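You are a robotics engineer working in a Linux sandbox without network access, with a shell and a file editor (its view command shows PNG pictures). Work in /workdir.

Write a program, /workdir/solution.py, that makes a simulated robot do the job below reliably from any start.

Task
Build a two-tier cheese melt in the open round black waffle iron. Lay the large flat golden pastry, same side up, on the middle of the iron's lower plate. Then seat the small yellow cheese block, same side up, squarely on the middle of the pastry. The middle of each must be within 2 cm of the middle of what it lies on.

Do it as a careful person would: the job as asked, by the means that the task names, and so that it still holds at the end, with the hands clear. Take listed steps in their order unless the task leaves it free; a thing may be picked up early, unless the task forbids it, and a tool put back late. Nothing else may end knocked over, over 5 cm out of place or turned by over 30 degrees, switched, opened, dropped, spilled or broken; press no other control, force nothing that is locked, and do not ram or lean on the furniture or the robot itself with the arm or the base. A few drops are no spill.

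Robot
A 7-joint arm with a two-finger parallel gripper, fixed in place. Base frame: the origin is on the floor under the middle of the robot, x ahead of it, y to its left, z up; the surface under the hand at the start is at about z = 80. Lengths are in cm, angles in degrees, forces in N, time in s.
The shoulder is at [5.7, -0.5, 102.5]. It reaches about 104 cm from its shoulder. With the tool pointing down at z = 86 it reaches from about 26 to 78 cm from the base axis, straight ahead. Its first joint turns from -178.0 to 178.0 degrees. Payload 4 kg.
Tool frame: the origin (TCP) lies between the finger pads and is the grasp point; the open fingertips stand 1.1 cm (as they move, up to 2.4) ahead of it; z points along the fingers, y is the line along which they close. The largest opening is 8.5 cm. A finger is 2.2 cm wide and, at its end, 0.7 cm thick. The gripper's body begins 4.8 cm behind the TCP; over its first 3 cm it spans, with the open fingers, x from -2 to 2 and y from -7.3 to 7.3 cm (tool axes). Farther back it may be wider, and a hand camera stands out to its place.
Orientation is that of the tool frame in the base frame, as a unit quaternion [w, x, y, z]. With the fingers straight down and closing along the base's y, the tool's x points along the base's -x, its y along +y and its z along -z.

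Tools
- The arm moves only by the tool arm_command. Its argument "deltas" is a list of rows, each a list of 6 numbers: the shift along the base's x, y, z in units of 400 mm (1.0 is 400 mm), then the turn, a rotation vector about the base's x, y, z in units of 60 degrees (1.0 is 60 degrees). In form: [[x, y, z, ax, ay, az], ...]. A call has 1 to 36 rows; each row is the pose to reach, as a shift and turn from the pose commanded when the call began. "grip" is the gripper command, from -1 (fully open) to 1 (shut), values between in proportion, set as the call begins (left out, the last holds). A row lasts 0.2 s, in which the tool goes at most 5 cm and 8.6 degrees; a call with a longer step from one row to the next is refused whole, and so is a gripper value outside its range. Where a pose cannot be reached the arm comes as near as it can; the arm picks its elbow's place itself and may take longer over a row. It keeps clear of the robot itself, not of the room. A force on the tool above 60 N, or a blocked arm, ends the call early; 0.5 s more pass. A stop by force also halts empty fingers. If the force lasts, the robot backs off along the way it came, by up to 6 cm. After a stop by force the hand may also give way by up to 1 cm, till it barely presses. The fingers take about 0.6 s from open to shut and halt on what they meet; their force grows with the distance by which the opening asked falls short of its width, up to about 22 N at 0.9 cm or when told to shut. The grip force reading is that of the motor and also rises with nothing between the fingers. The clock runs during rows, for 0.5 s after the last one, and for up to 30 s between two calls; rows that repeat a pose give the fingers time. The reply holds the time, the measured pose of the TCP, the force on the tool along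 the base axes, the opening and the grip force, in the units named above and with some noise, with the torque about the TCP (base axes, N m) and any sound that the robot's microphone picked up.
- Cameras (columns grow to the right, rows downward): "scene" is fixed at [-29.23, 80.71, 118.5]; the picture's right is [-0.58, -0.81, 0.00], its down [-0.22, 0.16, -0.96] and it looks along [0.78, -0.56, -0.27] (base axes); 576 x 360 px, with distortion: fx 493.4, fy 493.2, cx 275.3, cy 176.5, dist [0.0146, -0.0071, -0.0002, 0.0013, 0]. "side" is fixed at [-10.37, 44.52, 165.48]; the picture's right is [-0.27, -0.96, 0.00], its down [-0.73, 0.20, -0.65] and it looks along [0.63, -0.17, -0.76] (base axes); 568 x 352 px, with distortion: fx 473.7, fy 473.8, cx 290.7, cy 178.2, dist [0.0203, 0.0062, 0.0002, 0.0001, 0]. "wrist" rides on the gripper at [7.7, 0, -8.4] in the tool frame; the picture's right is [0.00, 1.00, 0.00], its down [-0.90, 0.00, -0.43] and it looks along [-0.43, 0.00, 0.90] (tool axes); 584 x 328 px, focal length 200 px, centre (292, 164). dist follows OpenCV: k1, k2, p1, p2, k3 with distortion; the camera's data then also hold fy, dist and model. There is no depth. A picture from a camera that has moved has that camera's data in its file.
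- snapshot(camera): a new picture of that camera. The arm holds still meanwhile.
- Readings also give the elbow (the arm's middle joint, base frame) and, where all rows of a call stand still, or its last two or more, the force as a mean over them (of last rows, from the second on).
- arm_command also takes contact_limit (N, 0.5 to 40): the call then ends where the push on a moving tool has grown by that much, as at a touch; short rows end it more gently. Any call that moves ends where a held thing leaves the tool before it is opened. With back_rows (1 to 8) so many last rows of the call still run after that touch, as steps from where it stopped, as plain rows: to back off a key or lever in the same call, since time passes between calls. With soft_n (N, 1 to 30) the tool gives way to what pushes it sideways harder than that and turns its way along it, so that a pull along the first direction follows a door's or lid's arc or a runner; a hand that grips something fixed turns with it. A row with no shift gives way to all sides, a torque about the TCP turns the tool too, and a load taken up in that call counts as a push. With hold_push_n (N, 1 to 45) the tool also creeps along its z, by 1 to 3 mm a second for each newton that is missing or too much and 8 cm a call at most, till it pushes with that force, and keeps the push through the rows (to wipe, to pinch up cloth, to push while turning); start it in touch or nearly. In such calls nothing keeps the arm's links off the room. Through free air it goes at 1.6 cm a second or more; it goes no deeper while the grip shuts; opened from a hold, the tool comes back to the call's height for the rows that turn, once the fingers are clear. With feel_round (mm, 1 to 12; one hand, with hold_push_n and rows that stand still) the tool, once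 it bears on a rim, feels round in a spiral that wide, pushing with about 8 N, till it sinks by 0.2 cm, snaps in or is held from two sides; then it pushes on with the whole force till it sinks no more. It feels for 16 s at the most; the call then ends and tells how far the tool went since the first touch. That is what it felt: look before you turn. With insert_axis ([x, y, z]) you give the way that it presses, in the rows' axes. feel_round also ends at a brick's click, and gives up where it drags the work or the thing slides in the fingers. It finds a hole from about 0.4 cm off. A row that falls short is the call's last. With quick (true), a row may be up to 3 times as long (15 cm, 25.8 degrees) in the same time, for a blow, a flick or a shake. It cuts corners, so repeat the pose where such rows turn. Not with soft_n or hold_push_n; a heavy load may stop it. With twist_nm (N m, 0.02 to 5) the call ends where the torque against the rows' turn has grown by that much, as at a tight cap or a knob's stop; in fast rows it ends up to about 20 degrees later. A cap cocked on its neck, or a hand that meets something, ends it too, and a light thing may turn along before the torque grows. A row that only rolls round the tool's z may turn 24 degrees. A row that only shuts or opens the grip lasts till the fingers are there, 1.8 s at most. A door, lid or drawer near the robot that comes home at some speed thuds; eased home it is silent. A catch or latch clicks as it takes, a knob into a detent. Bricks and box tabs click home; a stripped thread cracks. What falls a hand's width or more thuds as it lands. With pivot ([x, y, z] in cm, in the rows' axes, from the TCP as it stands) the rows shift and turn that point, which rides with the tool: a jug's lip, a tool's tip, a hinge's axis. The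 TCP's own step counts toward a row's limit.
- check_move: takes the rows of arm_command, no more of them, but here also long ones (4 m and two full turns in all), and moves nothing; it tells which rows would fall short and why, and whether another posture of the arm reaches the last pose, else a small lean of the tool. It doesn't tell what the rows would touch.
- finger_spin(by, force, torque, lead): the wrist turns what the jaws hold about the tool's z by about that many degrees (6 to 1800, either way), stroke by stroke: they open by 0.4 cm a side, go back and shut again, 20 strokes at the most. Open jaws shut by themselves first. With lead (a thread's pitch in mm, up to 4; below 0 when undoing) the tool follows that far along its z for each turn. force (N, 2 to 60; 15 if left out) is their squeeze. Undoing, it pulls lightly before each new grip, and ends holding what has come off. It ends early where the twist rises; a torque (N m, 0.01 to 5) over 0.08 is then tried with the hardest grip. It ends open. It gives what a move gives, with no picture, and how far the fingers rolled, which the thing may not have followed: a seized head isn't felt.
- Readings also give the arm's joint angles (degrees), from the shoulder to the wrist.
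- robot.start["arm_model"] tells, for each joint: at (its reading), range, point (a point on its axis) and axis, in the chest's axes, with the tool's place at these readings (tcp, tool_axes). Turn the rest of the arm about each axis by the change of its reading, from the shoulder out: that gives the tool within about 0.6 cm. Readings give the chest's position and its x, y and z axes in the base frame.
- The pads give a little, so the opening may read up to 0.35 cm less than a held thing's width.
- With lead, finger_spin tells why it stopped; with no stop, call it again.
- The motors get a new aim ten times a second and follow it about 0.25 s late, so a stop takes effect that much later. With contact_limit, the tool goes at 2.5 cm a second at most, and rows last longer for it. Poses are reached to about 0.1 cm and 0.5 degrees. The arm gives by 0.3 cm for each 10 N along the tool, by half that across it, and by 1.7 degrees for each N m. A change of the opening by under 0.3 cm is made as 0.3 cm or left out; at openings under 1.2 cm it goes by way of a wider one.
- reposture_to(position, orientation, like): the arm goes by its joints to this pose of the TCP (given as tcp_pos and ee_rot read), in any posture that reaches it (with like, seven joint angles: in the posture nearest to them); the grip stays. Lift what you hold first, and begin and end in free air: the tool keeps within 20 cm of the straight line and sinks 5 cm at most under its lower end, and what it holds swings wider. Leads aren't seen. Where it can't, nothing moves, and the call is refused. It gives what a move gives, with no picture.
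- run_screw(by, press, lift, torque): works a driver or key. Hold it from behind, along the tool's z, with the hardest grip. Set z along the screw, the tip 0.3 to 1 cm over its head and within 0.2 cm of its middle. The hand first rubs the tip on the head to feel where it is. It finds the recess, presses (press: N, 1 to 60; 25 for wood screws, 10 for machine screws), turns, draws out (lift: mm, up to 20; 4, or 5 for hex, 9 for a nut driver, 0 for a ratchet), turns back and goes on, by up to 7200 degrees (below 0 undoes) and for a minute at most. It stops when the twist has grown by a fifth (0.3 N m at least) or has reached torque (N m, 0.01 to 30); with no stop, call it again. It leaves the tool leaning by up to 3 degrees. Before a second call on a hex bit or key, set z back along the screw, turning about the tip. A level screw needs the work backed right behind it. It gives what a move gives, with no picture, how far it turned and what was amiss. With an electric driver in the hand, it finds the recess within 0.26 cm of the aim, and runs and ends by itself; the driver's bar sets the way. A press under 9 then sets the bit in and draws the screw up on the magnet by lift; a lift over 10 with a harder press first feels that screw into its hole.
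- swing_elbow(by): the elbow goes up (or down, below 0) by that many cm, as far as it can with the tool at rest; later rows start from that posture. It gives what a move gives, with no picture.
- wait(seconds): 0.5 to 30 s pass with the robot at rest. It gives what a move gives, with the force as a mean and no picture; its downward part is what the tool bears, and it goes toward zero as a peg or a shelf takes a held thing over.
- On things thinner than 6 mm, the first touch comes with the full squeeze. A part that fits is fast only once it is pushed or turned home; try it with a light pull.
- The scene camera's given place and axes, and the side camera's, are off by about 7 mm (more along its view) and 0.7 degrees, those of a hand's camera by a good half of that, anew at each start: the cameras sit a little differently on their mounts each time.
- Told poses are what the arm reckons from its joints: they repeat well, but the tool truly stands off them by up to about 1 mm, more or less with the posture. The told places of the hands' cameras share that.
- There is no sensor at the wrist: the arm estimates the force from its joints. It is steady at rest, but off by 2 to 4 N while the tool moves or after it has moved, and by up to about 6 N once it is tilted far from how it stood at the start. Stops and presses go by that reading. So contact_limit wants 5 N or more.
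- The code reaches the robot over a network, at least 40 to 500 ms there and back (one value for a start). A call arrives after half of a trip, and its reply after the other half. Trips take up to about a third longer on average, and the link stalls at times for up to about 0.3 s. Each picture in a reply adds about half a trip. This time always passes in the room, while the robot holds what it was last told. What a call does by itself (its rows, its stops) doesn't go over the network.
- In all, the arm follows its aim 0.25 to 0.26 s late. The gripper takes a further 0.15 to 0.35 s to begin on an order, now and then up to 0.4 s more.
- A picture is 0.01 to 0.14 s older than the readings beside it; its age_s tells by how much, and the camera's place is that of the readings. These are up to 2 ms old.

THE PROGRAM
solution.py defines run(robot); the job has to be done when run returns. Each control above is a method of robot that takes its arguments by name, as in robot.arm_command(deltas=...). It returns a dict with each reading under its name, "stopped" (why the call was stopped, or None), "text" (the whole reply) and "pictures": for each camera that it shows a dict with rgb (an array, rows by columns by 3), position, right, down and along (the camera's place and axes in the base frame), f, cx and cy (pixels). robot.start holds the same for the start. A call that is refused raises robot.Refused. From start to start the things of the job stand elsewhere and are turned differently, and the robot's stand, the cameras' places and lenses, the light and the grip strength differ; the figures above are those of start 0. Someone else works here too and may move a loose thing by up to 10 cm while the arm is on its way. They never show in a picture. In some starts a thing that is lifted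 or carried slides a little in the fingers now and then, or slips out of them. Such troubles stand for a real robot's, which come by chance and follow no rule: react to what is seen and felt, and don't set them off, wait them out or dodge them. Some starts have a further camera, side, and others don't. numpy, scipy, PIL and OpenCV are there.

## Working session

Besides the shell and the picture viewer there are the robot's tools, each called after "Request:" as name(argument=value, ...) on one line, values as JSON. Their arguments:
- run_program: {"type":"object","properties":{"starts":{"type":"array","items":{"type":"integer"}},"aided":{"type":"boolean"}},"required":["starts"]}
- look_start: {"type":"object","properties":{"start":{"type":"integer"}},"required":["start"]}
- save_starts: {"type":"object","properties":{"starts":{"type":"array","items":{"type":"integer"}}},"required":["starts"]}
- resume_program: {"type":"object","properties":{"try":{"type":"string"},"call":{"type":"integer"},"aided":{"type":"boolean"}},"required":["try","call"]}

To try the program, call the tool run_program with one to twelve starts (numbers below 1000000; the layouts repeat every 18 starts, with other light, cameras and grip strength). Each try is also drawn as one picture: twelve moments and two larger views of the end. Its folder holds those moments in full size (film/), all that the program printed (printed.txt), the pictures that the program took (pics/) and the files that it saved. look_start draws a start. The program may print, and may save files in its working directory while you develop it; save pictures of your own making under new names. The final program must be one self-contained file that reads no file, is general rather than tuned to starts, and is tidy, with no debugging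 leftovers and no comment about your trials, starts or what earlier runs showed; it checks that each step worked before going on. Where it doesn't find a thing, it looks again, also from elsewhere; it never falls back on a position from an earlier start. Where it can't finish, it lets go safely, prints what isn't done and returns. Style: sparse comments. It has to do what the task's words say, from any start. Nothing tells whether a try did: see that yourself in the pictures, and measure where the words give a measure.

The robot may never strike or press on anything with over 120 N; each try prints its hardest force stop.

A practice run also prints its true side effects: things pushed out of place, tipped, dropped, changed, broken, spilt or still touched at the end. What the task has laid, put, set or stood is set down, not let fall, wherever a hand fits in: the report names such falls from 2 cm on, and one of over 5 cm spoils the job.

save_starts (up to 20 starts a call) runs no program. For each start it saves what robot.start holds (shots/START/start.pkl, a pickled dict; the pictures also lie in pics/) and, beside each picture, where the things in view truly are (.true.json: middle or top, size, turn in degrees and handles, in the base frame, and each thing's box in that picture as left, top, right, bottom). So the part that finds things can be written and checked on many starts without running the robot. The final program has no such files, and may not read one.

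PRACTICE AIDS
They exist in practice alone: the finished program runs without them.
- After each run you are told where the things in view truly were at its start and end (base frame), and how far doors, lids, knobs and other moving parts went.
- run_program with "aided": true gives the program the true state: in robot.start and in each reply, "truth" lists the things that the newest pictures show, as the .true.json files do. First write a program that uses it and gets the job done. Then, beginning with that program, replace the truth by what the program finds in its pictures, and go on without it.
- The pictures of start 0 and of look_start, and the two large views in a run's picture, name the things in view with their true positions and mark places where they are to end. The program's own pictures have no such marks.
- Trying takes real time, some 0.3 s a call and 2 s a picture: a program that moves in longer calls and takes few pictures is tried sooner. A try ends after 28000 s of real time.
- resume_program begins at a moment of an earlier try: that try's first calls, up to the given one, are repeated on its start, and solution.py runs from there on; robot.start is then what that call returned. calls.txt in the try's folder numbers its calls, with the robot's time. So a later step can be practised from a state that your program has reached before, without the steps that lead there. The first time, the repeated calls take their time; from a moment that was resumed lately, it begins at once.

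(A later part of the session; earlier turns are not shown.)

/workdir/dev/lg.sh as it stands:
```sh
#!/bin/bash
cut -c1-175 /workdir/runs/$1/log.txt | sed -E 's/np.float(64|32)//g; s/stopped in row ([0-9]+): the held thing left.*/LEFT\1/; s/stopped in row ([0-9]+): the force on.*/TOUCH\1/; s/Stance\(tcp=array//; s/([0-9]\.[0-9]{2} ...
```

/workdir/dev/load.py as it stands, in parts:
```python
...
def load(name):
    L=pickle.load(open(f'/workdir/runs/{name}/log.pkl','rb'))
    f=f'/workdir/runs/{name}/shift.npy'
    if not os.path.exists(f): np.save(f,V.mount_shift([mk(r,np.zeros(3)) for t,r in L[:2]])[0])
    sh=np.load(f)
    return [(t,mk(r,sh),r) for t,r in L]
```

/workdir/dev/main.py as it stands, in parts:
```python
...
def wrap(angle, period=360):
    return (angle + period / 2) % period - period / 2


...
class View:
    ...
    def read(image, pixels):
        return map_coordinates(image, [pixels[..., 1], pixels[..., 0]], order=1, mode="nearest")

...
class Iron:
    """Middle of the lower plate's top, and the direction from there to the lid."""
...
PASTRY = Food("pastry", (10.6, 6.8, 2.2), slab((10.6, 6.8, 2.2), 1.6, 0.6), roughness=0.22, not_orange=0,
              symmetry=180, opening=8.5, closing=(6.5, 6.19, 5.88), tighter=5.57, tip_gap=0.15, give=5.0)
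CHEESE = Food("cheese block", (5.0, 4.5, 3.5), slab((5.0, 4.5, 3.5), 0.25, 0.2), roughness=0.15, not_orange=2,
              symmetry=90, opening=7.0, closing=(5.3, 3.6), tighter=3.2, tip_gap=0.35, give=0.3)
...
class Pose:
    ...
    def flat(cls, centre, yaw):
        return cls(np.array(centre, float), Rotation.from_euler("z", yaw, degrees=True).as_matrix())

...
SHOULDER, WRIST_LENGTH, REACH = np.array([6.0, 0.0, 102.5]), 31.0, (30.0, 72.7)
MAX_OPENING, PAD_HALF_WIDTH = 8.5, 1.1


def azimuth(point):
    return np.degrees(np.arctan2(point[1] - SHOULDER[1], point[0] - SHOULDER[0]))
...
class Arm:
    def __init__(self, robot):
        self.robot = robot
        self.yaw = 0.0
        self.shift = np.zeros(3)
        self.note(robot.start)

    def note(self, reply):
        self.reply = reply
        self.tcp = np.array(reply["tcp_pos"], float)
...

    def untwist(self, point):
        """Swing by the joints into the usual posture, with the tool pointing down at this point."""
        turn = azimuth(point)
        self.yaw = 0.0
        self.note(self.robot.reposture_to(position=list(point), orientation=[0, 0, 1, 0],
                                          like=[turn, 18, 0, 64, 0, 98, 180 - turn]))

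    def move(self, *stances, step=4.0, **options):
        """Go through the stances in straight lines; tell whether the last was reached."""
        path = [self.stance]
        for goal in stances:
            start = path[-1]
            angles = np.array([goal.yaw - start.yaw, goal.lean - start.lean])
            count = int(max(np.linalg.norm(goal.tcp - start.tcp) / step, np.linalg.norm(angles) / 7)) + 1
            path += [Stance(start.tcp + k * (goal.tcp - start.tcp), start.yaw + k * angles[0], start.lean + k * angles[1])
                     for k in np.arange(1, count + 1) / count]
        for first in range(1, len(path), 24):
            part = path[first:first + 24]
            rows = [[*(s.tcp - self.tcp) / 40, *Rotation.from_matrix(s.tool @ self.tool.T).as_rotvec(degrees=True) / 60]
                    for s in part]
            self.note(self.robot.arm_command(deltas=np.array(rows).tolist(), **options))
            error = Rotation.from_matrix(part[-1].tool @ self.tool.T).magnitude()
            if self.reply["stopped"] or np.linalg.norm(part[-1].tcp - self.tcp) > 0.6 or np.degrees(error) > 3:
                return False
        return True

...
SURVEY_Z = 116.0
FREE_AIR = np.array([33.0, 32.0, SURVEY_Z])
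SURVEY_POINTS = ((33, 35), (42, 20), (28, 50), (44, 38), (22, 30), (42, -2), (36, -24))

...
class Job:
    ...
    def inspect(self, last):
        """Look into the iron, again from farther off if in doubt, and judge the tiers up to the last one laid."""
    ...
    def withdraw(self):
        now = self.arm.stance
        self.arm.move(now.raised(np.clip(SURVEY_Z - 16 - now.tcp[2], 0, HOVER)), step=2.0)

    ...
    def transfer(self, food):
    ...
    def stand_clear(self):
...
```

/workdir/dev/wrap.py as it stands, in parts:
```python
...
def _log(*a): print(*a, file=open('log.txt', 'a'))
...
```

```bash
cd /workdir; dev/lg.sh 030_start300 1 130
```

```text
travel 2.6 [32.88, 35.09, 115.99] F [-0.2, 0.5, -0.6] o 8.53 0.1 j7 130.6  
  pic 1 overviews
    mount_shift (array([-0.29,  0.32,  0.15]), (0.94))
find_iron 5.6 [47.62, 30.85, 113.03] F [1.5, 0.3, 1.2] o 8.53 0.1 j7 148.2  
travel 6.9 [52.49, 30.87, 106.94] F [2.0, -0.1, -0.1] o 8.53 0.0 j7 151.1  
  pic 2 find_iron
    refine_iron Iron(centre=array([63.49, 31.4 , 84.1 ]), heading=(-0.5))
    spot_pail [66.19 51.9  80.  ]
    spot pastry [45.38 74.35 81.1 ] yaw 87.4 tilt 0 fit 0.98
    spot cheese block [35.53 41.59 81.75] yaw 145.1 tilt 0 fit 0.98
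    choose_grasp ([45.38, 74.17, 82.32]), yaw=(-92.60), lean=30)
travel 12.6 [45.1, 74.36, 93.39] F [0.9, -1.6, -1.0] o 8.53 0.1 j7 36.6  
  pic 3 aim
    spot pastry [45.33 74.91 81.1 ] yaw 89.3 tilt 0 fit 0.98
    choose_grasp ([45.32, 74.73, 82.32]), yaw=(-90.69), lean=30)
grip 15.1 [45.48, 74.14, 93.34] F [1.8, -2.3, -0.4] o 8.53 0.2 j7 36.8  
descend 18.7 [45.33, 74.73, 87.32] F [1.1, -1.3, -1.1] o 8.53 0.0 j7 42.9  
  pic 4 descend
    spot pastry [53.95 76.62 81.1 ] yaw 85.2 tilt 0 fit 0.96
    choose_grasp ([53.89, 75.83, 82.24]), yaw=(-94.75), lean=46)
travel 20.7 [53.72, 75.92, 93.34] F [0.1, -3.1, -0.5] o 8.53 0.1 j7 52.7  
  pic 5 aim
    spot pastry [53.98 76.76 81.1 ] yaw 85.6 tilt 0 fit 0.97
    choose_grasp ([53.92, 75.98, 82.24]), yaw=(-94.40), lean=46)
grip 22.5 [53.85, 75.85, 93.3] F [-1.0, -3.9, 0.1] o 8.53 0.1 j7 52.9  
descend 26.1 [53.94, 75.98, 87.19] F [2.7, -1.2, -0.3] o 8.53 0.1 j7 58.5  
  pic 6 descend
    spot pastry [54.01 76.75 81.1 ] yaw 85.6 tilt 0 fit 0.96
descend 29.5 [53.9, 75.97, 82.17] F [1.0, -1.8, 1.8] o 8.53 0.0 j7 63.1  
  pic 7 descend
    spot pastry [54.08 76.98 81.1 ] yaw 86.6 tilt 0 fit 0.88
grip 31.9 [53.92, 75.97, 82.27] F [0.9, -2.2, 2.0] o 6.55 1.2 j7 63.0  
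grip 33.7 [53.92, 75.97, 82.35] F [0.6, -2.3, 3.6] o 6.12 3.2 j7 63.1  
grip 35.2 [53.92, 75.95, 82.32] F [0.3, -2.3, 3.8] o 6.0 3.5 j7 63.3  
steady_grip 36.5 [53.92, 75.95, 82.32] F [0.5, -2.0, 3.9] o 6.0 3.9 j7 63.3  
steady_grip 37.8 [53.92, 75.96, 82.32] F [0.6, -2.2, 3.8] o 6.0 3.7 j7 63.3  
carry 39.1 [53.9, 75.99, 83.77] F [1.6, -2.5, -0.4] o 6.0 3.1 j7 61.8  
  pic 8 check_hold
    spot_held [54.03 77.28 82.9 ] yaw -93.8 tilt 12 fit 0.95
    check_hold sag 0.60 off [ 0.44  0.04 -0.05]
carry 40.7 [53.93, 75.96, 87.75] F [0.5, -2.8, -1.0] o 6.0 2.9 j7 58.1  
  pic 9 check_hold
    spot_held [54.01 76.71 86.24] yaw -94.7 tilt 8 fit 0.94
    check_hold sag 0.99 off [-0.4   0.03  0.  ]
carry 42.9 [41.91, 76.05, 88.26] F [1.4, -2.6, 0.0] o 6.0 3.4 j7 67.7  
  pic 10 check_hold
    spot_held [42.01 77.34 87.31] yaw -92.7 tilt 10 fit 0.95
    check_hold sag 0.58 off [ 0.38 -0.    0.  ]
carry 47.1 [41.47, 31.64, 87.86] F [3.6, 2.1, -1.7] o 6.0 3.2 j7 32.7  
  pic 11 check_hold
    spot_held [42.54 31.57 86.45] yaw -179.3 tilt 2 fit 0.93
    check_hold sag 0.32 off [-0.11  0.07  0.16]
carry 48.7 [44.53, 31.54, 89.84] F [3.4, 3.0, -2.2] o 6.0 2.9 j7 40.2  
  pic 12 check_hold
    spot_held [45.54 31.46 88.41] yaw -180.0 tilt 3 fit 0.94
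    check_hold sag 0.39 off [-0.16  0.08  0.14]
carry 51.1 [57.47, 31.41, 89.83] F [4.4, 1.4, 1.3] o 6.0 3.1 j7 55.6  
  pic 13 check_hold
    spot_held [58.23 31.42 88.33] yaw 179.1 tilt 10 fit 0.94
    check_hold sag 1.03 off [-0.38 -0.02  0.  ]
    refine_iron Iron(centre=array([63.69, 31.56, 84.1 ]), heading=(-0.5))
    sees_goal True
carry 52.9 [62.94, 31.59, 90.42] F [3.9, -0.5, -0.6] o 6.0 3.2 j7 65.1  
  pic 14 check_hold
    spot_held [63.63 31.57 88.91] yaw 178.5 tilt 11 fit 0.94
    check_hold sag 1.17 off [-0.43  0.02 -0.04]
    refine_iron Iron(centre=array([63.65, 31.56, 84.1 ]), heading=(-0.5))
    sees_goal True
set_down 54.4 [62.93, 31.58, 90.5] F [3.7, -0.6, -0.9] o 6.0 2.8 j7 64.9  
set_down 56.4 [62.98, 31.57, 87.82] F [2.5, 2.3, 1.4] o 6.0 3.0 j7 59.0  
set_down 58.9 [62.9, 31.59, 86.43] F [3.2, 2.1, -1.7] o 6.0 3.6 j7 54.5  
grip 60.7 [62.94, 31.57, 86.44] F [3.2, 1.4, -0.7] o 8.53 0.1 j7 54.5  
withdraw 62.6 [62.97, 31.56, 97.43] F [2.1, 2.5, 0.2] o 8.53 0.0 j7 80.2  
travel 68.8 [41.49, 31.76, 100.01] F [1.1, -2.3, 1.0] o 8.53 0.0 j7 175.4  REACH
  pic 15 inspect
    refine_iron Iron(centre=array([63.49, 31.52, 84.1 ]), heading=(-0.5))
    spot pastry [63.58 31.49 85.2 ] yaw -0.2 tilt 0 fit 0.97
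    choose_grasp ([35.53, 41.59, 82.5 ]), yaw=(-34.91), lean=0)
travel 70.3 [41.25, 31.94, 99.91] F [1.5, -1.4, 0.3] o 8.53 0.1 j7 175.4  REACH
  pic 16 aim
    spot cheese block [35.33 41.93 81.75] yaw -122.9 tilt 0 fit 0.93
    choose_grasp ([35.33, 41.93, 82.5 ]), yaw=(-32.86), lean=0)
grip 72.7 [41.26, 31.93, 99.92] F [1.4, -1.4, 0.3] o 7.05 0.1 j7 175.4  
descend 73.9 [40.83, 32.19, 99.57] F [0.8, -0.9, -1.6] o 7.05 0.0 j7 175.5  REACH
descend 75.4 [40.37, 32.44, 99.18] F [1.8, -0.8, -1.1] o 7.05 0.1 j7 175.1  REACH
  pic 17 descend
    spot cheese block [35.32 41.92 81.75] yaw -124.0 tilt 0 fit 0.98
    choose_grasp ([35.32, 41.92, 82.5 ]), yaw=(-213.95), lean=0)
travel 80.9 [35.4, 41.92, 93.48] F [2.1, 1.3, 0.8] o 7.05 0.1 j7 44.8  
  pic 18 aim
    spot cheese block [35.4  41.84 81.75] yaw -124.4 tilt 0 fit 0.93
    choose_grasp ([35.4 , 41.84, 82.5 ]), yaw=(-214.38), lean=0)
grip 82.8 [35.4, 41.91, 93.49] F [2.0, 1.4, 0.8] o 7.05 0.0 j7 44.9  
descend 86.2 [35.34, 41.86, 87.48] F [1.9, 3.8, -1.0] o 7.05 0.1 j7 41.6  
  pic 19 descend
    spot cheese block [35.6  41.8  81.75] yaw -36.3 tilt 0 fit 0.83
descend 89.9 [35.58, 41.78, 82.52] F [2.3, 0.1, 0.9] o 7.05 0.0 j7 38.1  
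  pic 20 descend
    spot cheese block [35.58 41.78 81.75] yaw 145.4 tilt 0 fit 0.94
grip 92.1 [35.57, 41.78, 82.51] F [2.2, 0.0, 0.7] o 5.33 0.0 j7 38.0  
grip 94.4 [35.56, 41.78, 82.52] F [2.2, 0.1, 0.8] o 4.45 20.9 j7 38.0  
steady_grip 95.7 [35.56, 41.78, 82.52] F [2.4, 0.1, 0.7] o 4.45 20.0 j7 38.0  
steady_grip 96.9 [35.56, 41.78, 82.52] F [2.5, 0.3, 0.8] o 4.45 20.0 j7 38.0  
carry 98.3 [35.59, 41.75, 84.02] F [0.7, 0.8, -0.5] o 4.45 19.9 j7 38.6  
  pic 21 check_hold
    spot_held [35.75 41.61 83.25] yaw 143.7 tilt 2 fit 0.96
    check_hold sag 0.10 off [ 0.19  0.02 -0.  ]
carry 99.9 [35.61, 41.81, 87.86] F [1.9, 0.5, -1.6] o 4.45 19.9 j7 40.3  
  pic 22 check_hold
    spot_held [35.67 41.8  86.9 ] yaw 143.7 tilt 2 fit 0.96
    check_hold sag 0.25 off [ 0.03 -0.03  0.19]
carry 105.6 [39.34, 35.28, 87.75] F [1.9, 1.0, -1.6] o 4.45 20.8 j7 175.3  REACH
  pic 23 check_hold
    spot_held [39.37 35.36 86.99] yaw -78.0 tilt 1 fit 0.99
    check_hold sag 0.03 off [ 0.05  0.05 -0.02]
carry 107.0 [39.26, 35.27, 87.77] F [2.5, 0.4, 0.3] o 4.45 20.6 j7 175.6  REACH
  pic 24 check_hold
    spot_held [39.25 35.34 87.  ] yaw -77.2 tilt 1 fit 0.99
    check_hold sag 0.05 off [0.05 0.   0.  ]
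carry 108.4 [39.16, 35.23, 87.86] F [3.5, 0.1, 0.0] o 4.45 20.4 j7 175.4  REACH
  pic 25 check_hold
    spot_held [39.17 35.29 87.05] yaw -77.4 tilt 1 fit 0.99
    check_hold sag 0.08 off [0.04 0.02 0.04]
carry 109.8 [39.03, 35.21, 87.83] F [1.1, 0.8, 0.9] o 4.45 20.8 j7 175.4  REACH
  pic 26 check_hold
    spot_held [39.06 35.28 87.04] yaw -77.1 tilt 2 fit 0.99
    check_hold sag 0.09 off [0.04 0.04 0.02]
carry 111.2 [39.0, 35.11, 87.8] F [1.8, 1.2, -0.1] o 4.45 21.0 j7 175.2  REACH
  pic 27 check_hold
    spot_held [38.97 35.18 87.01] yaw -77.0 tilt 2 fit 0.99
```

```bash
cd /workdir; cat > dev/exp_twist.py <<'EOF'

def _run(robot):
    if 'wrist' not in robot.start.get('pictures', {}):
        robot.start = {**robot.start, 'pictures': robot.snapshot(camera='wrist')['pictures']}
    job = Job(robot)
    job.arm.yaw = -180.5
    job.arm.shift = np.array([-0.29, 0.32, 0.15])
    job.iron = Iron(np.array([63.65, 31.56, 84.1]), -0.5)
    job.pail = np.array([66.19, 51.9, 80.0])
    job.poses[PASTRY] = Pose.flat([63.65, 31.56, 85.2], -0.5)
    job.poses[CHEESE] = Pose.flat([35.53, 41.59, 81.75], 145.1)
    _log('joints', robot.start['joint angles'])
    job.withdraw()
    _log('joints', job.arm.reply['joint angles'])
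    job.inspect(PASTRY)
    _log('joints', job.arm.reply['joint angles'], job.placed.values())
    job.transfer(CHEESE)
    job.inspect(CHEESE)
    job.stand_clear()
    print(list(job.placed.values()))
EOF
cat dev/main.py dev/wrap.py dev/exp_twist.py > solution.py
```

```text
(no output)
```

Request:
resume_program(try="030_start300", call=40)

```text
start 300: the program crashed; ended at 67 s after 4 calls; force stops 0; side effects: none; picture: runs/032_start300/film.png
truly, at the start (base frame, cm): cheese pastry middle [45.4, 74.8, 81.1], turned -90.0 degrees; waffle iron plate top [63.5, 31.5, 84.1], turned -90.0 degrees; yellow cheese block middle [35.6, 41.7, 81.7], turned 145.0 degrees; white cheese piece middle [35.0, 19.0, 81.5], turned -90.0 degrees
truly, at the end (base frame, cm): cheese pastry middle [63.8, 31.5, 85.2], turned 180.0 degrees; waffle iron plate top [63.5, 31.5, 84.1], turned -90.0 degrees; yellow cheese block middle [35.6, 41.7, 81.7], turned 145.0 degrees; white cheese piece middle [35.0, 19.0, 81.5], turned -90.0 degrees; waffle iron lid middle [72.9, 31.5, 95.5], turned to 84.0 degrees (shut 0.0, open 84.0); waffle iron middle [62.9, 31.5, 83.0], turned -90.0 degrees
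truly, parts that move: waffle iron lid turns from 0 (shut) to 84 (open) degrees: 84 at the start, 84 to 84 on the way, 84 at the end; olive tongs arm turns from 0 (shut) to 7 (open) degrees: -0 at the start, -0 to -0 on the way, -0 at the end; grill tray slides from 0 (shut) to 190 (open) mm: 0 at the start, 0 to 0 on the way, 0 at the end; pail handle turns from 0 (shut) to 234 (open) degrees: -0 at the start, -0 to -0 on the way, -0 at the end; tongs arm turns from 0 (shut) to 15 (open) degrees: -0 at the start, -0 to -0 on the way, -0 at the end
Traceback (most recent call last):
  File "solution.py", line 1070, in run
    try: _run(s)
         ~~~~^^^
  File "solution.py", line 1086, in _run
    job.inspect(PASTRY)
    ~~~~~~~~~~~^^^^^^^^
  File "solution.py", line 743, in inspect
    self.travel(Stance(self.iron.at(ahead, 0, PLATE_Z + height), self.iron.heading))
    ~~~~~~~~~~~^^^^^^^^^^^^^^^^^^^^^^^^^^^^^^^^^^^^^^^^^^^^^^^^^^^^^^^^^^^^^^^^^^^^^
  File "solution.py", line 791, in travel
    arm.untwist(FREE_AIR)
    ~~~~~~~~~~~^^^^^^^^^^
  File "solution.py", line 533, in untwist
    self.note(self.robot.reposture_to(position=list(point), orientation=[0, 0, 1, 0],
              ~~~~~~~~~~~~~~~~~~~~~~~^^^^^^^^^^^^^^^^^^^^^^^^^^^^^^^^^^^^^^^^^^^^^^^^
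  File "solution.py", line 1045, in f
    r = getattr(s._r, n)(**k)
Refused: it found no way there; nothing moved
```

```bash
cd /workdir; cat runs/032_start300/log.txt; python3 - <<'EOF'
import pickle, numpy as np
L=pickle.load(open('runs/030_start300/log.pkl','rb'))
for t,r in L:
    print(t, r['time'], r['tcp_pos'], r['joint angles'], r['elbow'])
import json
print(json.dumps(L[0][1]['arm_model'], default=str)[:2500])
EOF
```

```text
  pic 1 _run
joints [35.6, 43.6, -10.6, 101.2, -84.2, -35.8, 54.5]
withdraw 63.1 [62.89, 31.6, 97.51] F [2.7, 2.6, -1.0] o 8.53 0.1 j7 80.2  
joints [31.0, 33.2, -17.5, 95.8, -104.8, -40.5, 80.2]
travel 66.2 [33.03, 31.92, 115.89] F [4.7, 1.6, 0.7] o 8.53 0.0 j7 84.0  
start 0.0 [10.27, 36.17, 108.74] [82.7, 7.3, -0.4, 91.1, 0.1, 81.6, 96.9] [7.2, 5.22, 144.18]
overviews 2.6 [32.88, 35.09, 115.99] [59.4, 18.0, 11.0, 64.0, -3.4, 98.2, 130.6] [13.19, 11.01, 142.51]
find_iron 6.9 [52.49, 30.87, 106.94] [39.3, 35.5, 13.1, 52.8, -7.6, 92.5, 151.1] [25.4, 15.09, 136.6]
aim 12.6 [45.1, 74.36, 93.39] [59.8, 68.5, 22.6, 17.5, -38.3, 71.0, 36.6] [26.2, 33.59, 117.68]
descend 18.7 [45.33, 74.73, 87.32] [60.2, 70.4, 20.2, 24.7, -38.8, 62.9, 42.9] [26.19, 34.2, 116.41]
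aim 20.7 [53.72, 75.92, 93.34] [52.2, 69.3, 14.7, 25.4, -48.7, 53.1, 52.7] [30.59, 30.8, 117.2]
descend 26.1 [53.94, 75.98, 87.19] [51.9, 72.3, 11.5, 30.1, -50.0, 46.6, 58.5] [31.2, 31.19, 115.19]
descend 29.5 [53.9, 75.97, 82.17] [51.2, 75.8, 8.8, 31.2, -51.0, 42.8, 63.1] [32.0, 31.5, 112.7]
check_hold 39.1 [53.9, 75.99, 83.77] [51.3, 74.6, 9.2, 30.9, -50.3, 44.0, 61.8] [31.8, 31.28, 113.49]
check_hold 40.7 [53.93, 75.96, 87.75] [51.4, 72.1, 10.4, 29.2, -48.5, 47.3, 58.1] [31.4, 31.0, 115.3]
check_hold 42.9 [41.91, 76.05, 88.26] [59.9, 58.6, 5.8, 59.4, -54.9, 29.9, 67.7] [24.48, 30.8, 124.3]
check_hold 47.1 [41.47, 31.64, 87.86] [53.2, 33.5, -19.0, 124.9, -89.0, -52.0, 32.7] [20.29, 18.1, 137.72]
check_hold 48.7 [44.53, 31.54, 89.84] [49.2, 31.2, -18.1, 121.7, -90.9, -49.1, 40.2] [20.6, 16.0, 138.58]
check_hold 51.1 [57.47, 31.41, 89.83] [38.3, 36.7, -13.1, 107.6, -89.3, -39.7, 55.6] [26.0, 15.09, 136.29]
check_hold 52.9 [62.94, 31.59, 90.42] [34.1, 39.4, -12.6, 99.5, -93.0, -36.4, 65.1] [28.3, 14.39, 135.11]
inspect 68.8 [41.49, 31.76, 100.01] [3.5, 87.2, -139.0, 95.0, -97.2, -117.3, 175.4] [48.0, 0.9, 105.01]
aim 70.3 [41.25, 31.94, 99.91] [4.0, 86.9, -138.6, 94.8, -97.3, -117.5, 175.4] [48.01, 1.3, 105.2]
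descend 75.4 [40.37, 32.44, 99.18] [4.9, 87.0, -137.4, 95.6, -97.6, -117.2, 175.1] [47.99, 2.01, 105.1]
aim 80.9 [35.4, 41.92, 93.48] [19.4, 63.6, -89.9, 81.2, -115.9, -93.9, 44.8] [41.69, 11.3, 121.81]
descend 86.2 [35.34, 41.86, 87.48] [18.8, 68.3, -86.8, 85.9, -112.1, -88.7, 41.6] [43.19, 11.4, 118.61]
descend 89.9 [35.58, 41.78, 82.52] [18.3, 72.1, -83.8, 89.1, -108.0, -84.1, 38.1] [44.19, 11.49, 116.0]
check_hold 98.3 [35.59, 41.75, 84.02] [18.3, 70.7, -84.5, 88.5, -109.4, -85.0, 38.6] [43.9, 11.3, 116.99]
check_hold 99.9 [35.61, 41.81, 87.86] [18.8, 68.0, -86.9, 85.5, -112.2, -89.0, 40.3] [43.11, 11.42, 118.9]
check_hold 105.6 [39.34, 35.28, 87.75] [14.2, 89.0, -117.3, 91.6, -91.9, -117.6, 175.3] [47.1, 8.91, 103.8]
check_hold 107.0 [39.26, 35.27, 87.77] [14.2, 89.0, -117.2, 91.8, -92.0, -117.5, 175.6] [47.1, 8.91, 103.8]
check_hold 108.4 [39.16, 35.23, 87.86] [14.3, 88.9, -117.3, 91.9, -92.1, -117.6, 175.4] [47.11, 8.89, 103.89]
check_hold 109.8 [39.03, 35.21, 87.83] [14.3, 88.8, -117.1, 92.5, -92.0, -117.5, 175.4] [47.11, 8.89, 103.89]
check_hold 111.2 [39.0, 35.11, 87.8] [14.1, 88.8, -117.1, 92.8, -92.1, -117.4, 175.2] [47.1, 8.8, 103.9]
check_hold 112.6 [38.89, 35.08, 87.78] [14.1, 88.9, -117.2, 92.5, -92.4, -117.5, 175.3] [47.1, 8.89, 103.8]
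check_hold 117.8 [35.64, 41.79, 87.79] [18.6, 66.7, -85.2, 85.8, -113.4, -87.2, 41.0] [42.8, 11.2, 119.69]
{"at": [82.68, 7.25, -0.44, 91.05, 0.05, 81.65, 96.85], "range": [[-175.0, 175.0], [-126.0, 126.0], [-175.0, 175.0], [2.0, 145.0], [-175.0, 175.0], [-117.0, 117.0], [-175.0, 175.0]], "point": [[6.0, 0.0, -12.84], [6.53, -0.07, 0.0], [7.5, 2.48, 20.87], [7.21, 5.19, 41.74], [9.04, 25.75, 38.73], [10.28, 36.16, 37.2], [10.27, 36.17, 20.46]], "axis": [[0.0, 0.0, 1.0], [-0.9918, 0.1275, 0.0], [-0.0161, -0.1252, -0.992], [-0.9928, 0.1198, 0.001], [-0.1184, -0.9824, 0.1444], [-0.9928, 0.1197, 0.0001], [0.0, -0.0008, 1.0]], "slides": [false, false, false, false, false, false, false], "tcp": [10.27, 36.18, 6.25], "tool_axes": [[-1.0, 0.0003, 0.0], [0.0003, 1.0, 0.0008], [0.0, 0.0008, -1.0]]}
```

View /workdir/runs/032_start300/film.png

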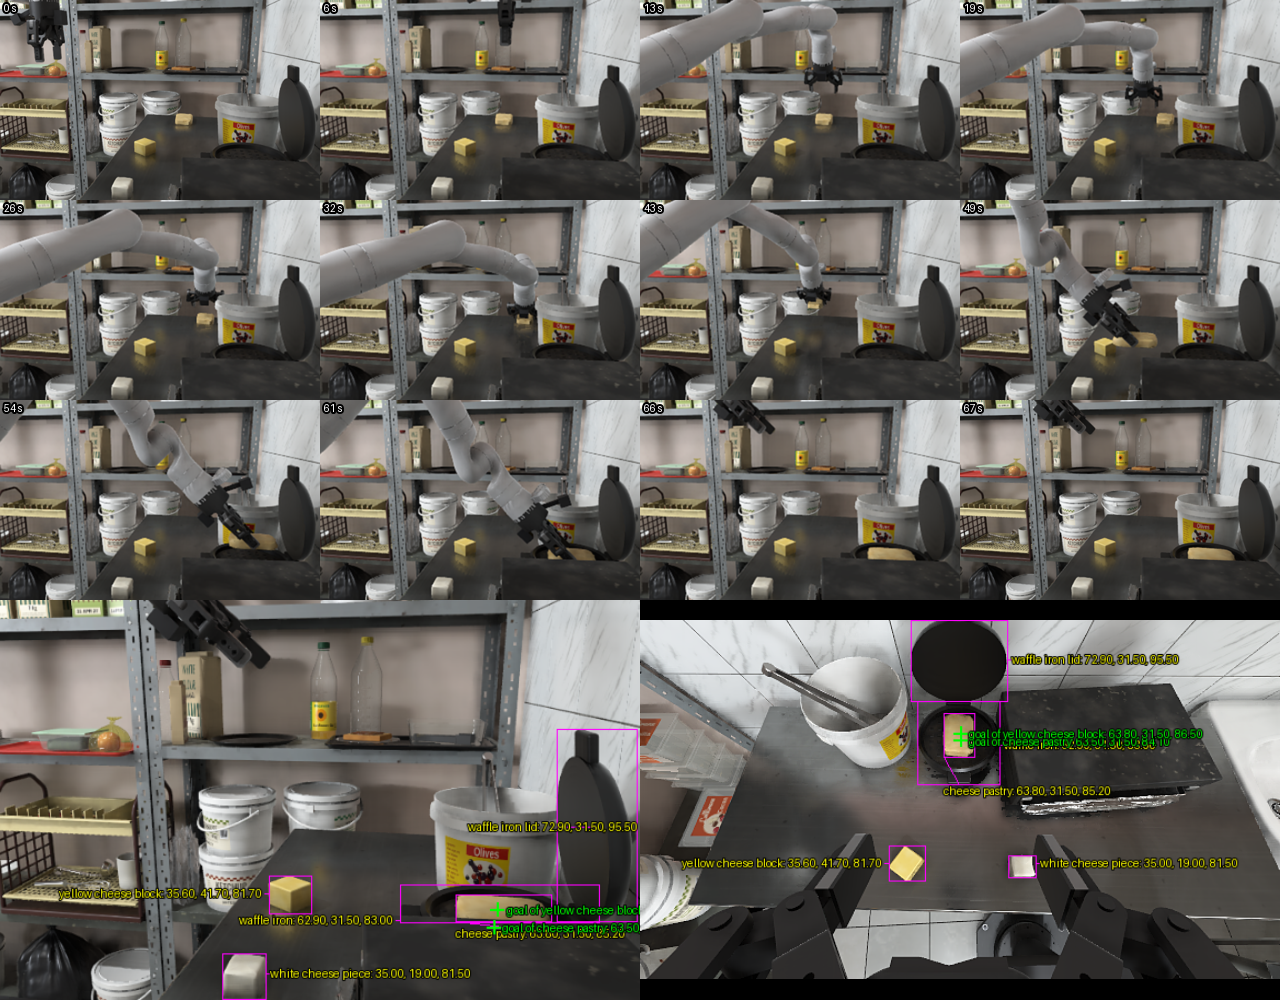

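```bash
cd /workdir; cat > dev/ev_twist.py <<'EOF'
import pickle, numpy as np
from scipy.spatial.transform import Rotation
from scipy.optimize import least_squares
np.set_printoptions(precision=1, suppress=True, linewidth=150)
L=pickle.load(open('runs/030_start300/log.pkl','rb'))
st=L[0][1]; m=st['arm_model']; print([k for k in st])
chest=np.array(st['chest position'])
def fk(q, upto=7, p=None):
    tcp, tool = np.array(m['tcp'] if p is None else p), np.array(m['tool_axes']).T
    for k in reversed(range(upto)):
        R=Rotation.from_rotvec((q[k]-m['at'][k])*np.array(m['axis'][k]),degrees=True).as_matrix()
        tcp,tool=m['point'][k]+R@(tcp-m['point'][k]),R@tool
    return tcp+chest,tool
for t,r in L[1:40:6]:
    print(fk(r['joint angles'])[0], r['tcp_pos'])
FREE=np.array([33,32,116.])
def ik(q0,tcp,yaw,lean):
    T=Rotation.from_euler('yz',[180+lean,yaw],degrees=True).as_matrix()
    def res(q):
        p,R=fk(q); return np.r_[p-tcp, Rotation.from_matrix(R@T.T).as_rotvec(degrees=True)*0.5, (q-q0)*0.003]
    rg=np.array(m['range'])
    s=least_squares(res,np.clip(q0,rg[:,0]+.1,rg[:,1]-.1),bounds=(rg[:,0],rg[:,1])); return s.x, np.abs(s.fun[:6]).max()
cases=[([31.0,33.2,-17.5,95.8,-104.8,-40.5,80.2],-180,46),([3.5,87.2,-139.0,95.0,-97.2,-117.3,175.4],-60,5),([19.4,63.6,-89.9,81.2,-115.9,-93.9,44.8],-214,0),
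 ([59.4,18,11,64,-3.4,98.2,175],45,0),([59.4,18,11,64,-3.4,98.2,-175],-300,0),([59.4,18,11,64,170,-98.2,0],-30,0),([70,18,11,90,100,-50,0],-60,46),([31.0,33.2,-17.5,95.8,-104.8,-40.5,80.2],-180,54)]
home=np.array([50,18,0,64,0,98,130.])
print('home',fk(home))
for q0,yaw,lean in cases:
    q,e=ik(np.array(q0,float),FREE,yaw,lean)
    print('\nstart',q,round(e,2))
    direct=np.array([fk(q+k*(home-q))[0] for k in np.linspace(0,1,21)])
    print(' direct: max dev',np.linalg.norm(direct-FREE,axis=1).max().round(1),direct.min(0),direct.max(0))
    via=np.array([55,0,0,120,q[4]/2,0,(q[6]+130)/2])
    way=[q,(q+via)/2,via,(via+home)/2,home]
    for a,b in zip(way,way[1:]):
        ks=np.linspace(0,1,15); P=np.array([fk(a+k*(b-a))[0] for k in ks]); line=P[0]+ks[:,None]*(P[-1]-P[0])
        print(' leg',P[-1],'dev',np.linalg.norm(P-line,axis=1).max().round(1),'sink',(min(P[0,2],P[-1,2])-P[:,2].min()).round(1),P.min(0),P.max(0))
EOF
python3 dev/ev_twist.py
```

```text
['stopped', 'text', 'time', 'tcp_pos', 'ee_rot', 'contact_force', 'moment', 'opening', 'grasp_force', 'joint angles', 'elbow', 'chest position', 'chest axes', 'pictures', 'arm_model']
[ 32.9  35.1 116. ] [32.88, 35.09, 115.99]
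[54.  76.  82.2] [53.9, 75.97, 82.17]
[57.5 31.4 89.8] [57.47, 31.41, 89.83]
[35.3 41.8 87.5] [35.34, 41.86, 87.48]
[39.1 35.3 87.9] [39.16, 35.23, 87.86]
home (array([ 34.3,  33.9, 115.9]), array([[-1., -0., -0.],
       [-0.,  1., -0.],
       [ 0., -0., -1.]]))

start [  48.3    3.9  -35.3   99.7 -130.4  -76.8   84.7] 0.0
 direct: max dev 40.1 [ 26.6  32.  115.9] [ 39.9  64.8 140.1]
 leg [ 42.2  41.7 121.3] dev 2.3 sink 0.0 [ 33.  32. 116.] [ 42.2  41.7 121.3]
 leg [ 36.9  44.3 113.4] dev 2.9 sink 0.0 [ 36.9  41.7 113.4] [ 42.2  45.  121.3]
 leg [ 28.6  50.3 114.9] dev 4.3 sink 0.0 [ 28.6  44.3 113.4] [ 36.9  51.6 115.7]
 leg [ 34.3  33.9 115.9] dev 2.5 sink 1.0 [ 28.5  33.9 113.9] [ 34.3  50.3 115.9]

start [   9.5   58.7 -130.4   85.8 -120.9 -117.   175. ] 4.31
 direct: max dev 45.7 [ 23.8  31.5 113.2] [ 38.5  74.4 132.9]
 leg [ 33.8  53.5 108.9] dev 4.6 sink 1.0 [ 28.5  31.5 107.9] [ 33.8  53.5 113.3]
 leg [ 36.9  44.3 113.4] dev 4.5 sink 0.0 [ 33.8  44.3 108.9] [ 37.   54.4 113.5]
 leg [ 29.1  49.7 114.4] dev 4.1 sink 0.0 [ 29.1  44.3 113.4] [ 36.9  51.  115.1]
 leg [ 34.3  33.9 115.9] dev 2.3 sink 0.7 [ 29.1  33.9 113.7] [ 34.3  49.7 115.9]

start [  10.6   45.2 -105.    67.1 -130.1 -116.3   52.4] 0.0
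 direct: max dev 47.3 [ 29.8  32.  115.6] [ 52.6  71.4 142.8]
 leg [ 43.6  49.7 116.8] dev 4.1 sink 2.9 [ 33.   32.  113.1] [ 43.6  49.7 116.8]
 leg [ 36.9  44.3 113.4] dev 5.2 sink 0.0 [ 36.9  44.3 113.4] [ 43.7  51.2 118.4]
 leg [ 28.6  50.3 114.8] dev 4.3 sink 0.0 [ 28.6  44.3 113.4] [ 36.9  51.6 115.7]
 leg [ 34.3  33.9 115.9] dev 2.5 sink 1.0 [ 28.6  33.9 113.9] [ 34.3  50.3 115.9]

start [ 48.7  14.7  -1.3  68.4   0.3  96.9 175. ] 0.0
 direct: max dev 2.3 [ 33.   32.  115.9] [ 34.3  33.9 116. ]
 leg [ 37.4  41.  111.1] dev 1.2 sink 0.0 [ 33.   32.  111.1] [ 37.4  41.  116. ]
 leg [ 36.9  44.3 113.3] dev 1.4 sink 0.1 [ 36.9  41.  111. ] [ 37.9  44.3 113.3]
 leg [ 38.1  42.  111.2] dev 1.4 sink 0.1 [ 36.9  42.  111.1] [ 38.4  44.5 113.3]
 leg [ 34.3  33.9 115.9] dev 1.2 sink 0.0 [ 34.3  33.9 111.2] [ 38.1  42.  115.9]

start [  57.2   14.5   10.7   68.7   -2.7   96.9 -167.1] 0.0
 direct: max dev 2.3 [ 33.   32.  115.9] [ 34.3  33.9 116. ]
 leg [ 37.8  40.7 111. ] dev 1.2 sink 0.0 [ 33.  32. 111.] [ 37.8  40.7 116. ]
 leg [ 36.9  44.3 113.4] dev 1.4 sink 0.1 [ 36.9  40.7 111. ] [ 38.2  44.3 113.4]
 leg [ 37.9  42.2 111.2] dev 1.4 sink 0.1 [ 36.9  42.2 111.1] [ 38.1  44.6 113.4]
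 leg [ 34.3  33.9 115.9] dev 1.2 sink 0.0 [ 34.3  33.9 111.2] [ 37.9  42.2 115.9]

start [ 67.4  15.   25.3  69.1 173.6 -97.2 -73.6] 0.0
 direct: max dev 47.2 [ 33.   32.  115.9] [ 62.5  62.1 150.7]
 leg [ 27.5  52.1 118.3] dev 3.6 sink 1.4 [ 27.2  32.  114.6] [ 33.   52.1 118.3]
 leg [ 36.9  44.3 113.3] dev 5.5 sink 0.0 [ 27.5  44.3 113.3] [ 36.9  53.3 119.5]
 leg [ 51.6  33.2 117.5] dev 5.8 sink 0.0 [ 36.9  33.2 113.3] [ 51.9  44.3 118.7]
 leg [ 34.3  33.9 115.9] dev 3.6 sink 1.4 [ 34.3  31.6 114.5] [ 51.6  33.9 117.5]

start [ 46.1  13.9  36.   89.1 129.  -97.2 -68.1] 0.0
 direct: max dev 43.5 [ 33.   32.  115.9] [ 68.8  47.  141.2]
 leg [ 37.4  48.6 122. ] dev 2.5 sink 0.0 [ 33.  32. 116.] [ 37.4  48.6 122. ]
 leg [ 36.9  44.3 113.3] dev 3.9 sink 0.0 [ 36.9  44.3 113.3] [ 38.5  49.4 122.1]
 leg [ 48.4  35.  114.8] dev 4.4 sink 0.0 [ 36.9  35.  113.3] [ 48.8  44.3 115.6]
 leg [ 34.3  33.9 115.9] dev 2.6 sink 0.9 [ 34.3  33.4 113.8] [ 48.4  35.  115.9]

start [  52.7    5.1  -36.3  105.  -121.3  -78.9   74.4] 0.0
 direct: max dev 39.1 [ 25.4  32.  115.8] [ 37.1  65.5 136.4]
 leg [ 40.7  42.8 120.7] dev 2.0 sink 0.0 [ 33.  32. 116.] [ 40.7  42.8 120.7]
 leg [ 36.9  44.3 113.4] dev 2.7 sink 0.0 [ 36.9  42.8 113.4] [ 40.7  45.5 120.7]
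 leg [ 29.1  49.7 114.4] dev 4.1 sink 0.0 [ 29.1  44.3 113.4] [ 36.9  51.  115.1]
 leg [ 34.3  33.9 115.9] dev 2.4 sink 0.7 [ 29.1  33.9 113.7] [ 34.3  49.7 115.9]
```

```bash
cd /workdir; cat >> dev/ev_twist.py <<'EOF'
print('=====')
for via in ([50,5,0,108,0,20,0],[50,0,0,110,0,15,0],[50,0,0,115,0,10,0],[50,0,0,105,0,25,0]):
  via=np.array(via,float); p,R=fk(via)
  print('via',via,p,'yaw',np.degrees(np.arctan2(-R[0,1],R[1,1])).round(1),'lean',np.degrees(np.arccos(-R[2,2])).round(1))
  for q0,yaw,lean in cases:
    q,e=ik(np.array(q0,float),p,yaw,lean)
    ks=np.linspace(0,1,25); P=np.array([fk(q+k*(via-q))[0] for k in ks]); line=P[0]+ks[:,None]*(P[-1]-P[0])
    print('  ',q,'dev',np.linalg.norm(P-line,axis=1).max().round(1),'sink',(min(P[0,2],P[-1,2])-P[:,2].min()).round(1),P.min(0),P.max(0))
EOF
python3 dev/ev_twist.py | sed -n '/=====/,$p'
```

```text
=====
via [ 50.   5.   0. 108.   0.  20.   0.] [ 41.4  42.4 111. ] yaw -130.0 lean 47.0
   [  53.    22.7  -28.7   86.9 -120.7  -73.5   82.4] dev 22.1 sink 0.0 [ 40.9  42.4 111. ] [ 48.9  56.2 128.1]
   [  19.3   68.1 -126.5   81.  -101.6 -117.   175. ] dev 29.6 sink 0.0 [ 32.3  40.3 107.9] [ 41.4  68.  121.9]
   [  28.1   53.7  -90.7   44.2 -116.7 -115.5   67.3] dev 34.4 sink 0.0 [ 40.2  42.4 111. ] [ 55.5  64.5 137.8]
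   [ 50.   35.1   0.1  45.6  -0.   99.2 175. ] dev 3.0 sink 1.1 [ 41.4  42.4 109.8] [ 43.2  44.5 111. ]
   [  54.    35.     9.7   45.9   -5.6   99.4 -166.9] dev 3.2 sink 1.2 [ 41.4  42.4 109.8] [ 44.   43.8 111. ]
   [  61.4   35.9   28.    46.4  163.7 -100.5  -71.1] dev 33.1 sink 0.0 [ 35.1  42.4 111. ] [ 51.6  64.9 137.2]
   [ 43.9  31.8  31.1  72.3 120.  -94.5 -71.7] dev 27.5 sink 0.0 [ 41.4  42.4 111. ] [ 56.6  55.  132.6]
   [  57.9   23.   -26.    92.4 -112.1  -73.9   73. ] dev 20.7 sink 0.0 [ 40.4  42.4 111. ] [ 46.9  56.6 126.1]
via [ 50.   0.   0. 110.   0.  15.   0.] [ 41.2  42.1 116. ] yaw -130.0 lean 55.0
   [  52.4   20.7  -30.1   80.3 -123.   -78.8   89.3] dev 23.0 sink 0.0 [ 40.9  42.1 116. ] [ 49.4  53.9 135.7]
   [  18.7   63.6 -127.7   77.4 -104.2 -117.   175. ] dev 28.9 sink 0.0 [ 32.1  40.  112. ] [ 41.2  66.3 128. ]
   [  35.    45.7  -67.2   31.1 -132.2 -117.    78.6] dev 35.4 sink 0.0 [ 41.2  42.1 116. ] [ 58.5  58.2 147.3]
   [ 50.   37.2   0.1  32.3  -0.  110.5 175. ] dev 4.4 sink 1.0 [ 41.2  42.1 115. ] [ 43.9  45.4 116. ]
   [  53.    37.1    9.7   32.6   -6.2  110.6 -167.4] dev 4.6 sink 1.0 [ 41.2  42.1 115. ] [ 45.   44.5 116. ]
   [  57.9   37.5   25.5   33.1  163.7 -111.4  -73.3] dev 35.4 sink 0.0 [ 32.4  42.1 116. ] [ 49.6  64.  145.8]
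   [ 43.2  30.2  31.4  65.4 120.  -99.6 -78.1] dev 28.4 sink 0.0 [ 41.2  42.1 116. ] [ 54.3  54.4 140.4]
   [  56.9   20.4  -27.7   86.6 -114.8  -77.9   80.6] dev 21.4 sink 0.0 [ 40.5  42.1 116. ] [ 47.4  54.4 133.6]
via [ 50.   0.   0. 115.   0.  10.   0.] [ 40.5  41.3 113.5] yaw -130.0 lean 55.0
   [  52.3   20.1  -29.9   85.9 -122.4  -75.9   85. ] dev 21.2 sink 0.0 [ 40.4  41.3 113.5] [ 48.6  52.4 131.2]
   [  18.3   65.4 -127.2   80.  -104.6 -117.   175. ] dev 27.6 sink 0.0 [ 32.6  39.5 110.1] [ 40.5  65.  124.3]
   [  28.2   50.6  -88.6   42.6 -119.9 -117.    68.4] dev 33.1 sink 0.0 [ 40.1  41.3 113.5] [ 54.6  60.3 140.7]
   [ 50.   33.4   0.1  44.   -0.  102.6 175. ] dev 4.1 sink 1.6 [ 40.5  41.3 111.9] [ 42.9  44.2 113.5]
   [  54.    33.3    9.8   44.3   -5.5  102.7 -167. ] dev 4.3 sink 1.6 [ 40.5  41.3 111.9] [ 43.9  43.4 113.5]
   [  61.3   34.1   27.9   44.8  164.3 -103.8  -71.5] dev 32.6 sink 0.0 [ 32.1  41.3 113.5] [ 47.9  63.  139.7]
   [ 44.   29.3  31.8  71.7 120.9 -96.7 -73.6] dev 26.5 sink 0.0 [ 40.5  41.3 113.5] [ 52.8  53.6 135.6]
   [  57.1   20.2  -27.6   91.6 -113.9  -76.    75.9] dev 19.7 sink 0.0 [ 40.2  41.3 113.5] [ 46.6  53.  129.3]
via [ 50.   0.   0. 105.   0.  25.   0.] [ 40.7  41.5 116.5] yaw -130.0 lean 50.0
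   [  52.2   19.6  -30.5   81.  -123.5  -79.2   89.4] dev 24.9 sink 0.0 [ 39.7  41.5 116.5] [ 48.7  55.6 137.2]
   [  18.2   62.9 -127.9   77.5 -105.5 -117.   175. ] dev 31.1 sink 0.0 [ 30.7  39.5 112.4] [ 40.7  67.6 129.3]
   [  33.8   44.8  -68.4   32.9 -132.7 -117.    77.6] dev 37.0 sink 0.0 [ 40.6  41.5 116.5] [ 58.3  59.8 148.8]
   [ 50.   35.7   0.1  34.2  -0.  110.1 175. ] dev 3.4 sink 0.6 [ 40.7  41.5 115.9] [ 42.8  44.  116.5]
   [  53.2   35.6    9.8   34.5   -6.   110.2 -167.4] dev 3.6 sink 0.7 [ 40.7  41.5 115.8] [ 43.7  43.3 116.5]
   [  58.6   36.1   26.    34.9  163.9 -111.1  -73. ] dev 36.7 sink 0.0 [ 33.5  41.5 116.5] [ 51.4  64.  147.7]
   [ 43.4  29.1  31.8  66.4 120.4 -99.9 -77.9] dev 30.0 sink 0.0 [ 40.7  41.5 116.5] [ 56.1  54.  141.7]
   [  56.6   19.3  -28.3   87.2 -115.3  -78.4   80.8] dev 23.2 sink 0.0 [ 39.2  41.5 116.5] [ 46.6  56.  135. ]
```

```bash
cd /workdir; cp dev/main.py dev/main_v4.py; python3 - <<'EOF'
p='dev/main.py'; s=open(p).read()
old=s[s.index('    def untwist(self, point):'):s.index('    def move(self, *stances')]
new='''    def frame_at(self, joints):
        """The tool's pose at these joint angles."""
        start, frame = self.robot.start, self.first_frame
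        model = start["arm_model"]
        for k in reversed(range(len(joints))):
            pivot = np.add(start["chest position"], model["point"][k])
            turn = Rotation.from_rotvec((joints[k] - model["at"][k]) * np.array(model["axis"][k]), degrees=True)
            frame = Pose(pivot + turn.apply(frame.centre - pivot), turn.as_matrix() @ frame.turn)
        return frame

    def untwist(self):
        """From FREE_AIR, swing into the usual posture; the elbow folds meanwhile to keep the hand near."""
        now = np.array(self.reply["joint angles"])
        halfway = np.r_[FOLDED_ARM, (now + USUAL_POSTURE)[4:] / 2]
        for joints in ((now + halfway) / 2, halfway, (halfway + USUAL_POSTURE) / 2, USUAL_POSTURE):
            frame = self.frame_at(joints)
            orientation = np.roll(Rotation.from_matrix(frame.turn).as_quat(), 1)
            self.note(self.robot.reposture_to(position=frame.centre.tolist(), orientation=orientation.tolist(),
                                              like=joints.tolist()))
        self.yaw = wrap(self.yaw)

'''
s=s.replace(old,new)
s=s.replace('''        self.note(robot.start)

    def note''','''        self.note(robot.start)
        self.first_frame = self.frame

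    def note''')
s=s.replace('''MAX_OPENING, PAD_HALF_WIDTH = 8.5, 1.1
''','''MAX_OPENING, PAD_HALF_WIDTH = 8.5, 1.1
FREE_AIR = np.array([33.0, 32.0, 116.0])
USUAL_POSTURE, FOLDED_ARM = np.array([50.0, 18, 0, 64, 0, 98, 130]), (55, 0, 0, 120)
''')
s=s.replace('''FREE_AIR = np.array([33.0, 32.0, SURVEY_Z])
''','')
s=s.replace('arm.untwist(FREE_AIR)','arm.untwist()')
open(p,'w').write(s)
EOF
python3 - <<'EOF'
import pickle
st=pickle.load(open('/workdir/runs/030_start300/log.pkl','rb'))[0][1]
s=open('/workdir/dev/exp_twist.py').read()
s=s.replace("    job.arm.yaw = -180.5\n", f"""    job.arm.yaw = -180.5
    robot.start = {{**robot.start, 'arm_model': {st['arm_model']!r}, 'chest position': {list(st['chest position'])!r}}}
    job.arm.first_frame = Pose(np.array({list(st['tcp_pos'])!r}), Rotation.from_quat(np.roll({list(st['ee_rot'])!r}, -1)).as_matrix())
""")
open('/workdir/dev/exp_twist.py','w').write(s)
EOF
cat dev/main.py dev/wrap.py dev/exp_twist.py > solution.py
```

```text
(no output)
```

Request:
resume_program(try="030_start300", call=40)

```text
start 300: the program ran to its end; ended at 130 s after 41 calls; force stops 0; side effects: none; picture: runs/033_start300/film.png
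truly, at the start (base frame, cm): cheese pastry middle [45.4, 74.8, 81.1], turned -90.0 degrees; waffle iron plate top [63.5, 31.5, 84.1], turned -90.0 degrees; yellow cheese block middle [35.6, 41.7, 81.7], turned 145.0 degrees; white cheese piece middle [35.0, 19.0, 81.5], turned -90.0 degrees
truly, at the end (base frame, cm): cheese pastry middle [63.8, 31.5, 85.2], turned 180.0 degrees; waffle iron plate top [63.5, 31.5, 84.1], turned -90.0 degrees; yellow cheese block middle [63.7, 31.4, 87.9], turned 180.0 degrees; waffle iron lid middle [72.9, 31.5, 95.5], turned to 84.0 degrees (shut 0.0, open 84.0); waffle iron middle [62.9, 31.5, 83.0], turned -90.0 degrees; olive tongs arm middle [64.7, 53.5, 88.8], turned to -0.0 degrees (shut 0.0, open 7.0); olives pail middle [66.0, 51.8, 87.5], turned -28.0 degrees; white cheese piece middle [35.0, 19.0, 81.5], turned -90.0 degrees; olive tongs middle [66.6, 55.4, 90.7], turned -85.0 degrees; party grill middle [61.5, 1.0, 84.6], turned -86.0 degrees; grill tray middle [57.2, 0.9, 82.2], slid to 0.0 (shut 0.0, open 19.0)
truly, parts that move: waffle iron lid turns from 0 (shut) to 84 (open) degrees: 84 at the start, 84 to 84 on the way, 84 at the end; olive tongs arm turns from 0 (shut) to 7 (open) degrees: -0 at the start, -0 to -0 on the way, -0 at the end; grill tray slides from 0 (shut) to 190 (open) mm: 0 at the start, 0 to 0 on the way, 0 at the end
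[np.True_, np.True_]
```

```bash
cd /workdir; dev/lg.sh 033_start300 1 24
```

```text
  pic 1 _run
joints [35.6, 43.6, -10.6, 101.2, -84.2, -35.8, 54.5]
withdraw 63.1 [62.95, 31.66, 97.43] F [3.1, 2.7, -0.9] o 8.53 0.1 j7 80.1  
joints [31.0, 33.4, -17.6, 95.7, -104.7, -40.6, 80.1]
travel 66.2 [32.93, 31.89, 116.05] F [4.0, 2.0, 0.6] o 8.53 0.0 j7 84.2  
untwist 69.3 [40.62, 44.0, 121.04] F [1.5, -1.0, -0.2] o 8.53 0.1 j7 95.8  
untwist 72.5 [31.86, 45.86, 111.56] F [1.0, -1.9, 0.8] o 8.53 0.1 j7 108.9  
untwist 75.7 [26.35, 48.93, 113.81] F [2.5, -3.0, -0.7] o 8.53 0.0 j7 118.7  
untwist 78.9 [34.25, 33.86, 115.91] F [0.6, 0.3, -1.8] o 8.53 0.0 j7 130.4  
travel 82.7 [61.64, 31.61, 100.14] F [1.6, 0.5, 0.4] o 8.53 0.1 j7 150.6  
  pic 2 inspect
    refine_iron Iron(centre=array([63.45, 31.48, 84.1 ]), heading=-0.5)
    spot pastry [63.71 31.5  85.2 ] yaw -0.4 tilt 0 fit 0.97
joints [30.1, 50.5, 1.6, 36.2, -1.1, 93.2, 150.6] dict_values([np.True_, False])
    choose_grasp ([35.53, 41.59, 82.5 ]), yaw=(-34.89), lean=0)
travel 86.6 [35.52, 41.64, 93.56] F [0.5, 0.9, 0.6] o 8.53 0.1 j7 95.3  
  pic 3 aim
    spot cheese block [35.55 41.76 81.75] yaw 145.4 tilt 0 fit 0.94
    choose_grasp ([35.55, 41.76, 82.5 ]), yaw=(-34.58), lean=0)
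grip 89.8 [35.62, 41.54, 93.44] F [1.3, 1.1, 0.4] o 7.05 0.1 j7 95.6  
descend 93.1 [35.47, 41.82, 87.53] F [2.3, 3.3, 1.1] o 7.05 0.1 j7 95.1  
  pic 4 descend
    spot cheese block [35.63 41.69 81.75] yaw -37.0 tilt 0 fit 0.89
descend 96.8 [35.64, 41.62, 82.54] F [1.7, 1.5, 0.2] o 7.05 0.1 j7 95.0  
```

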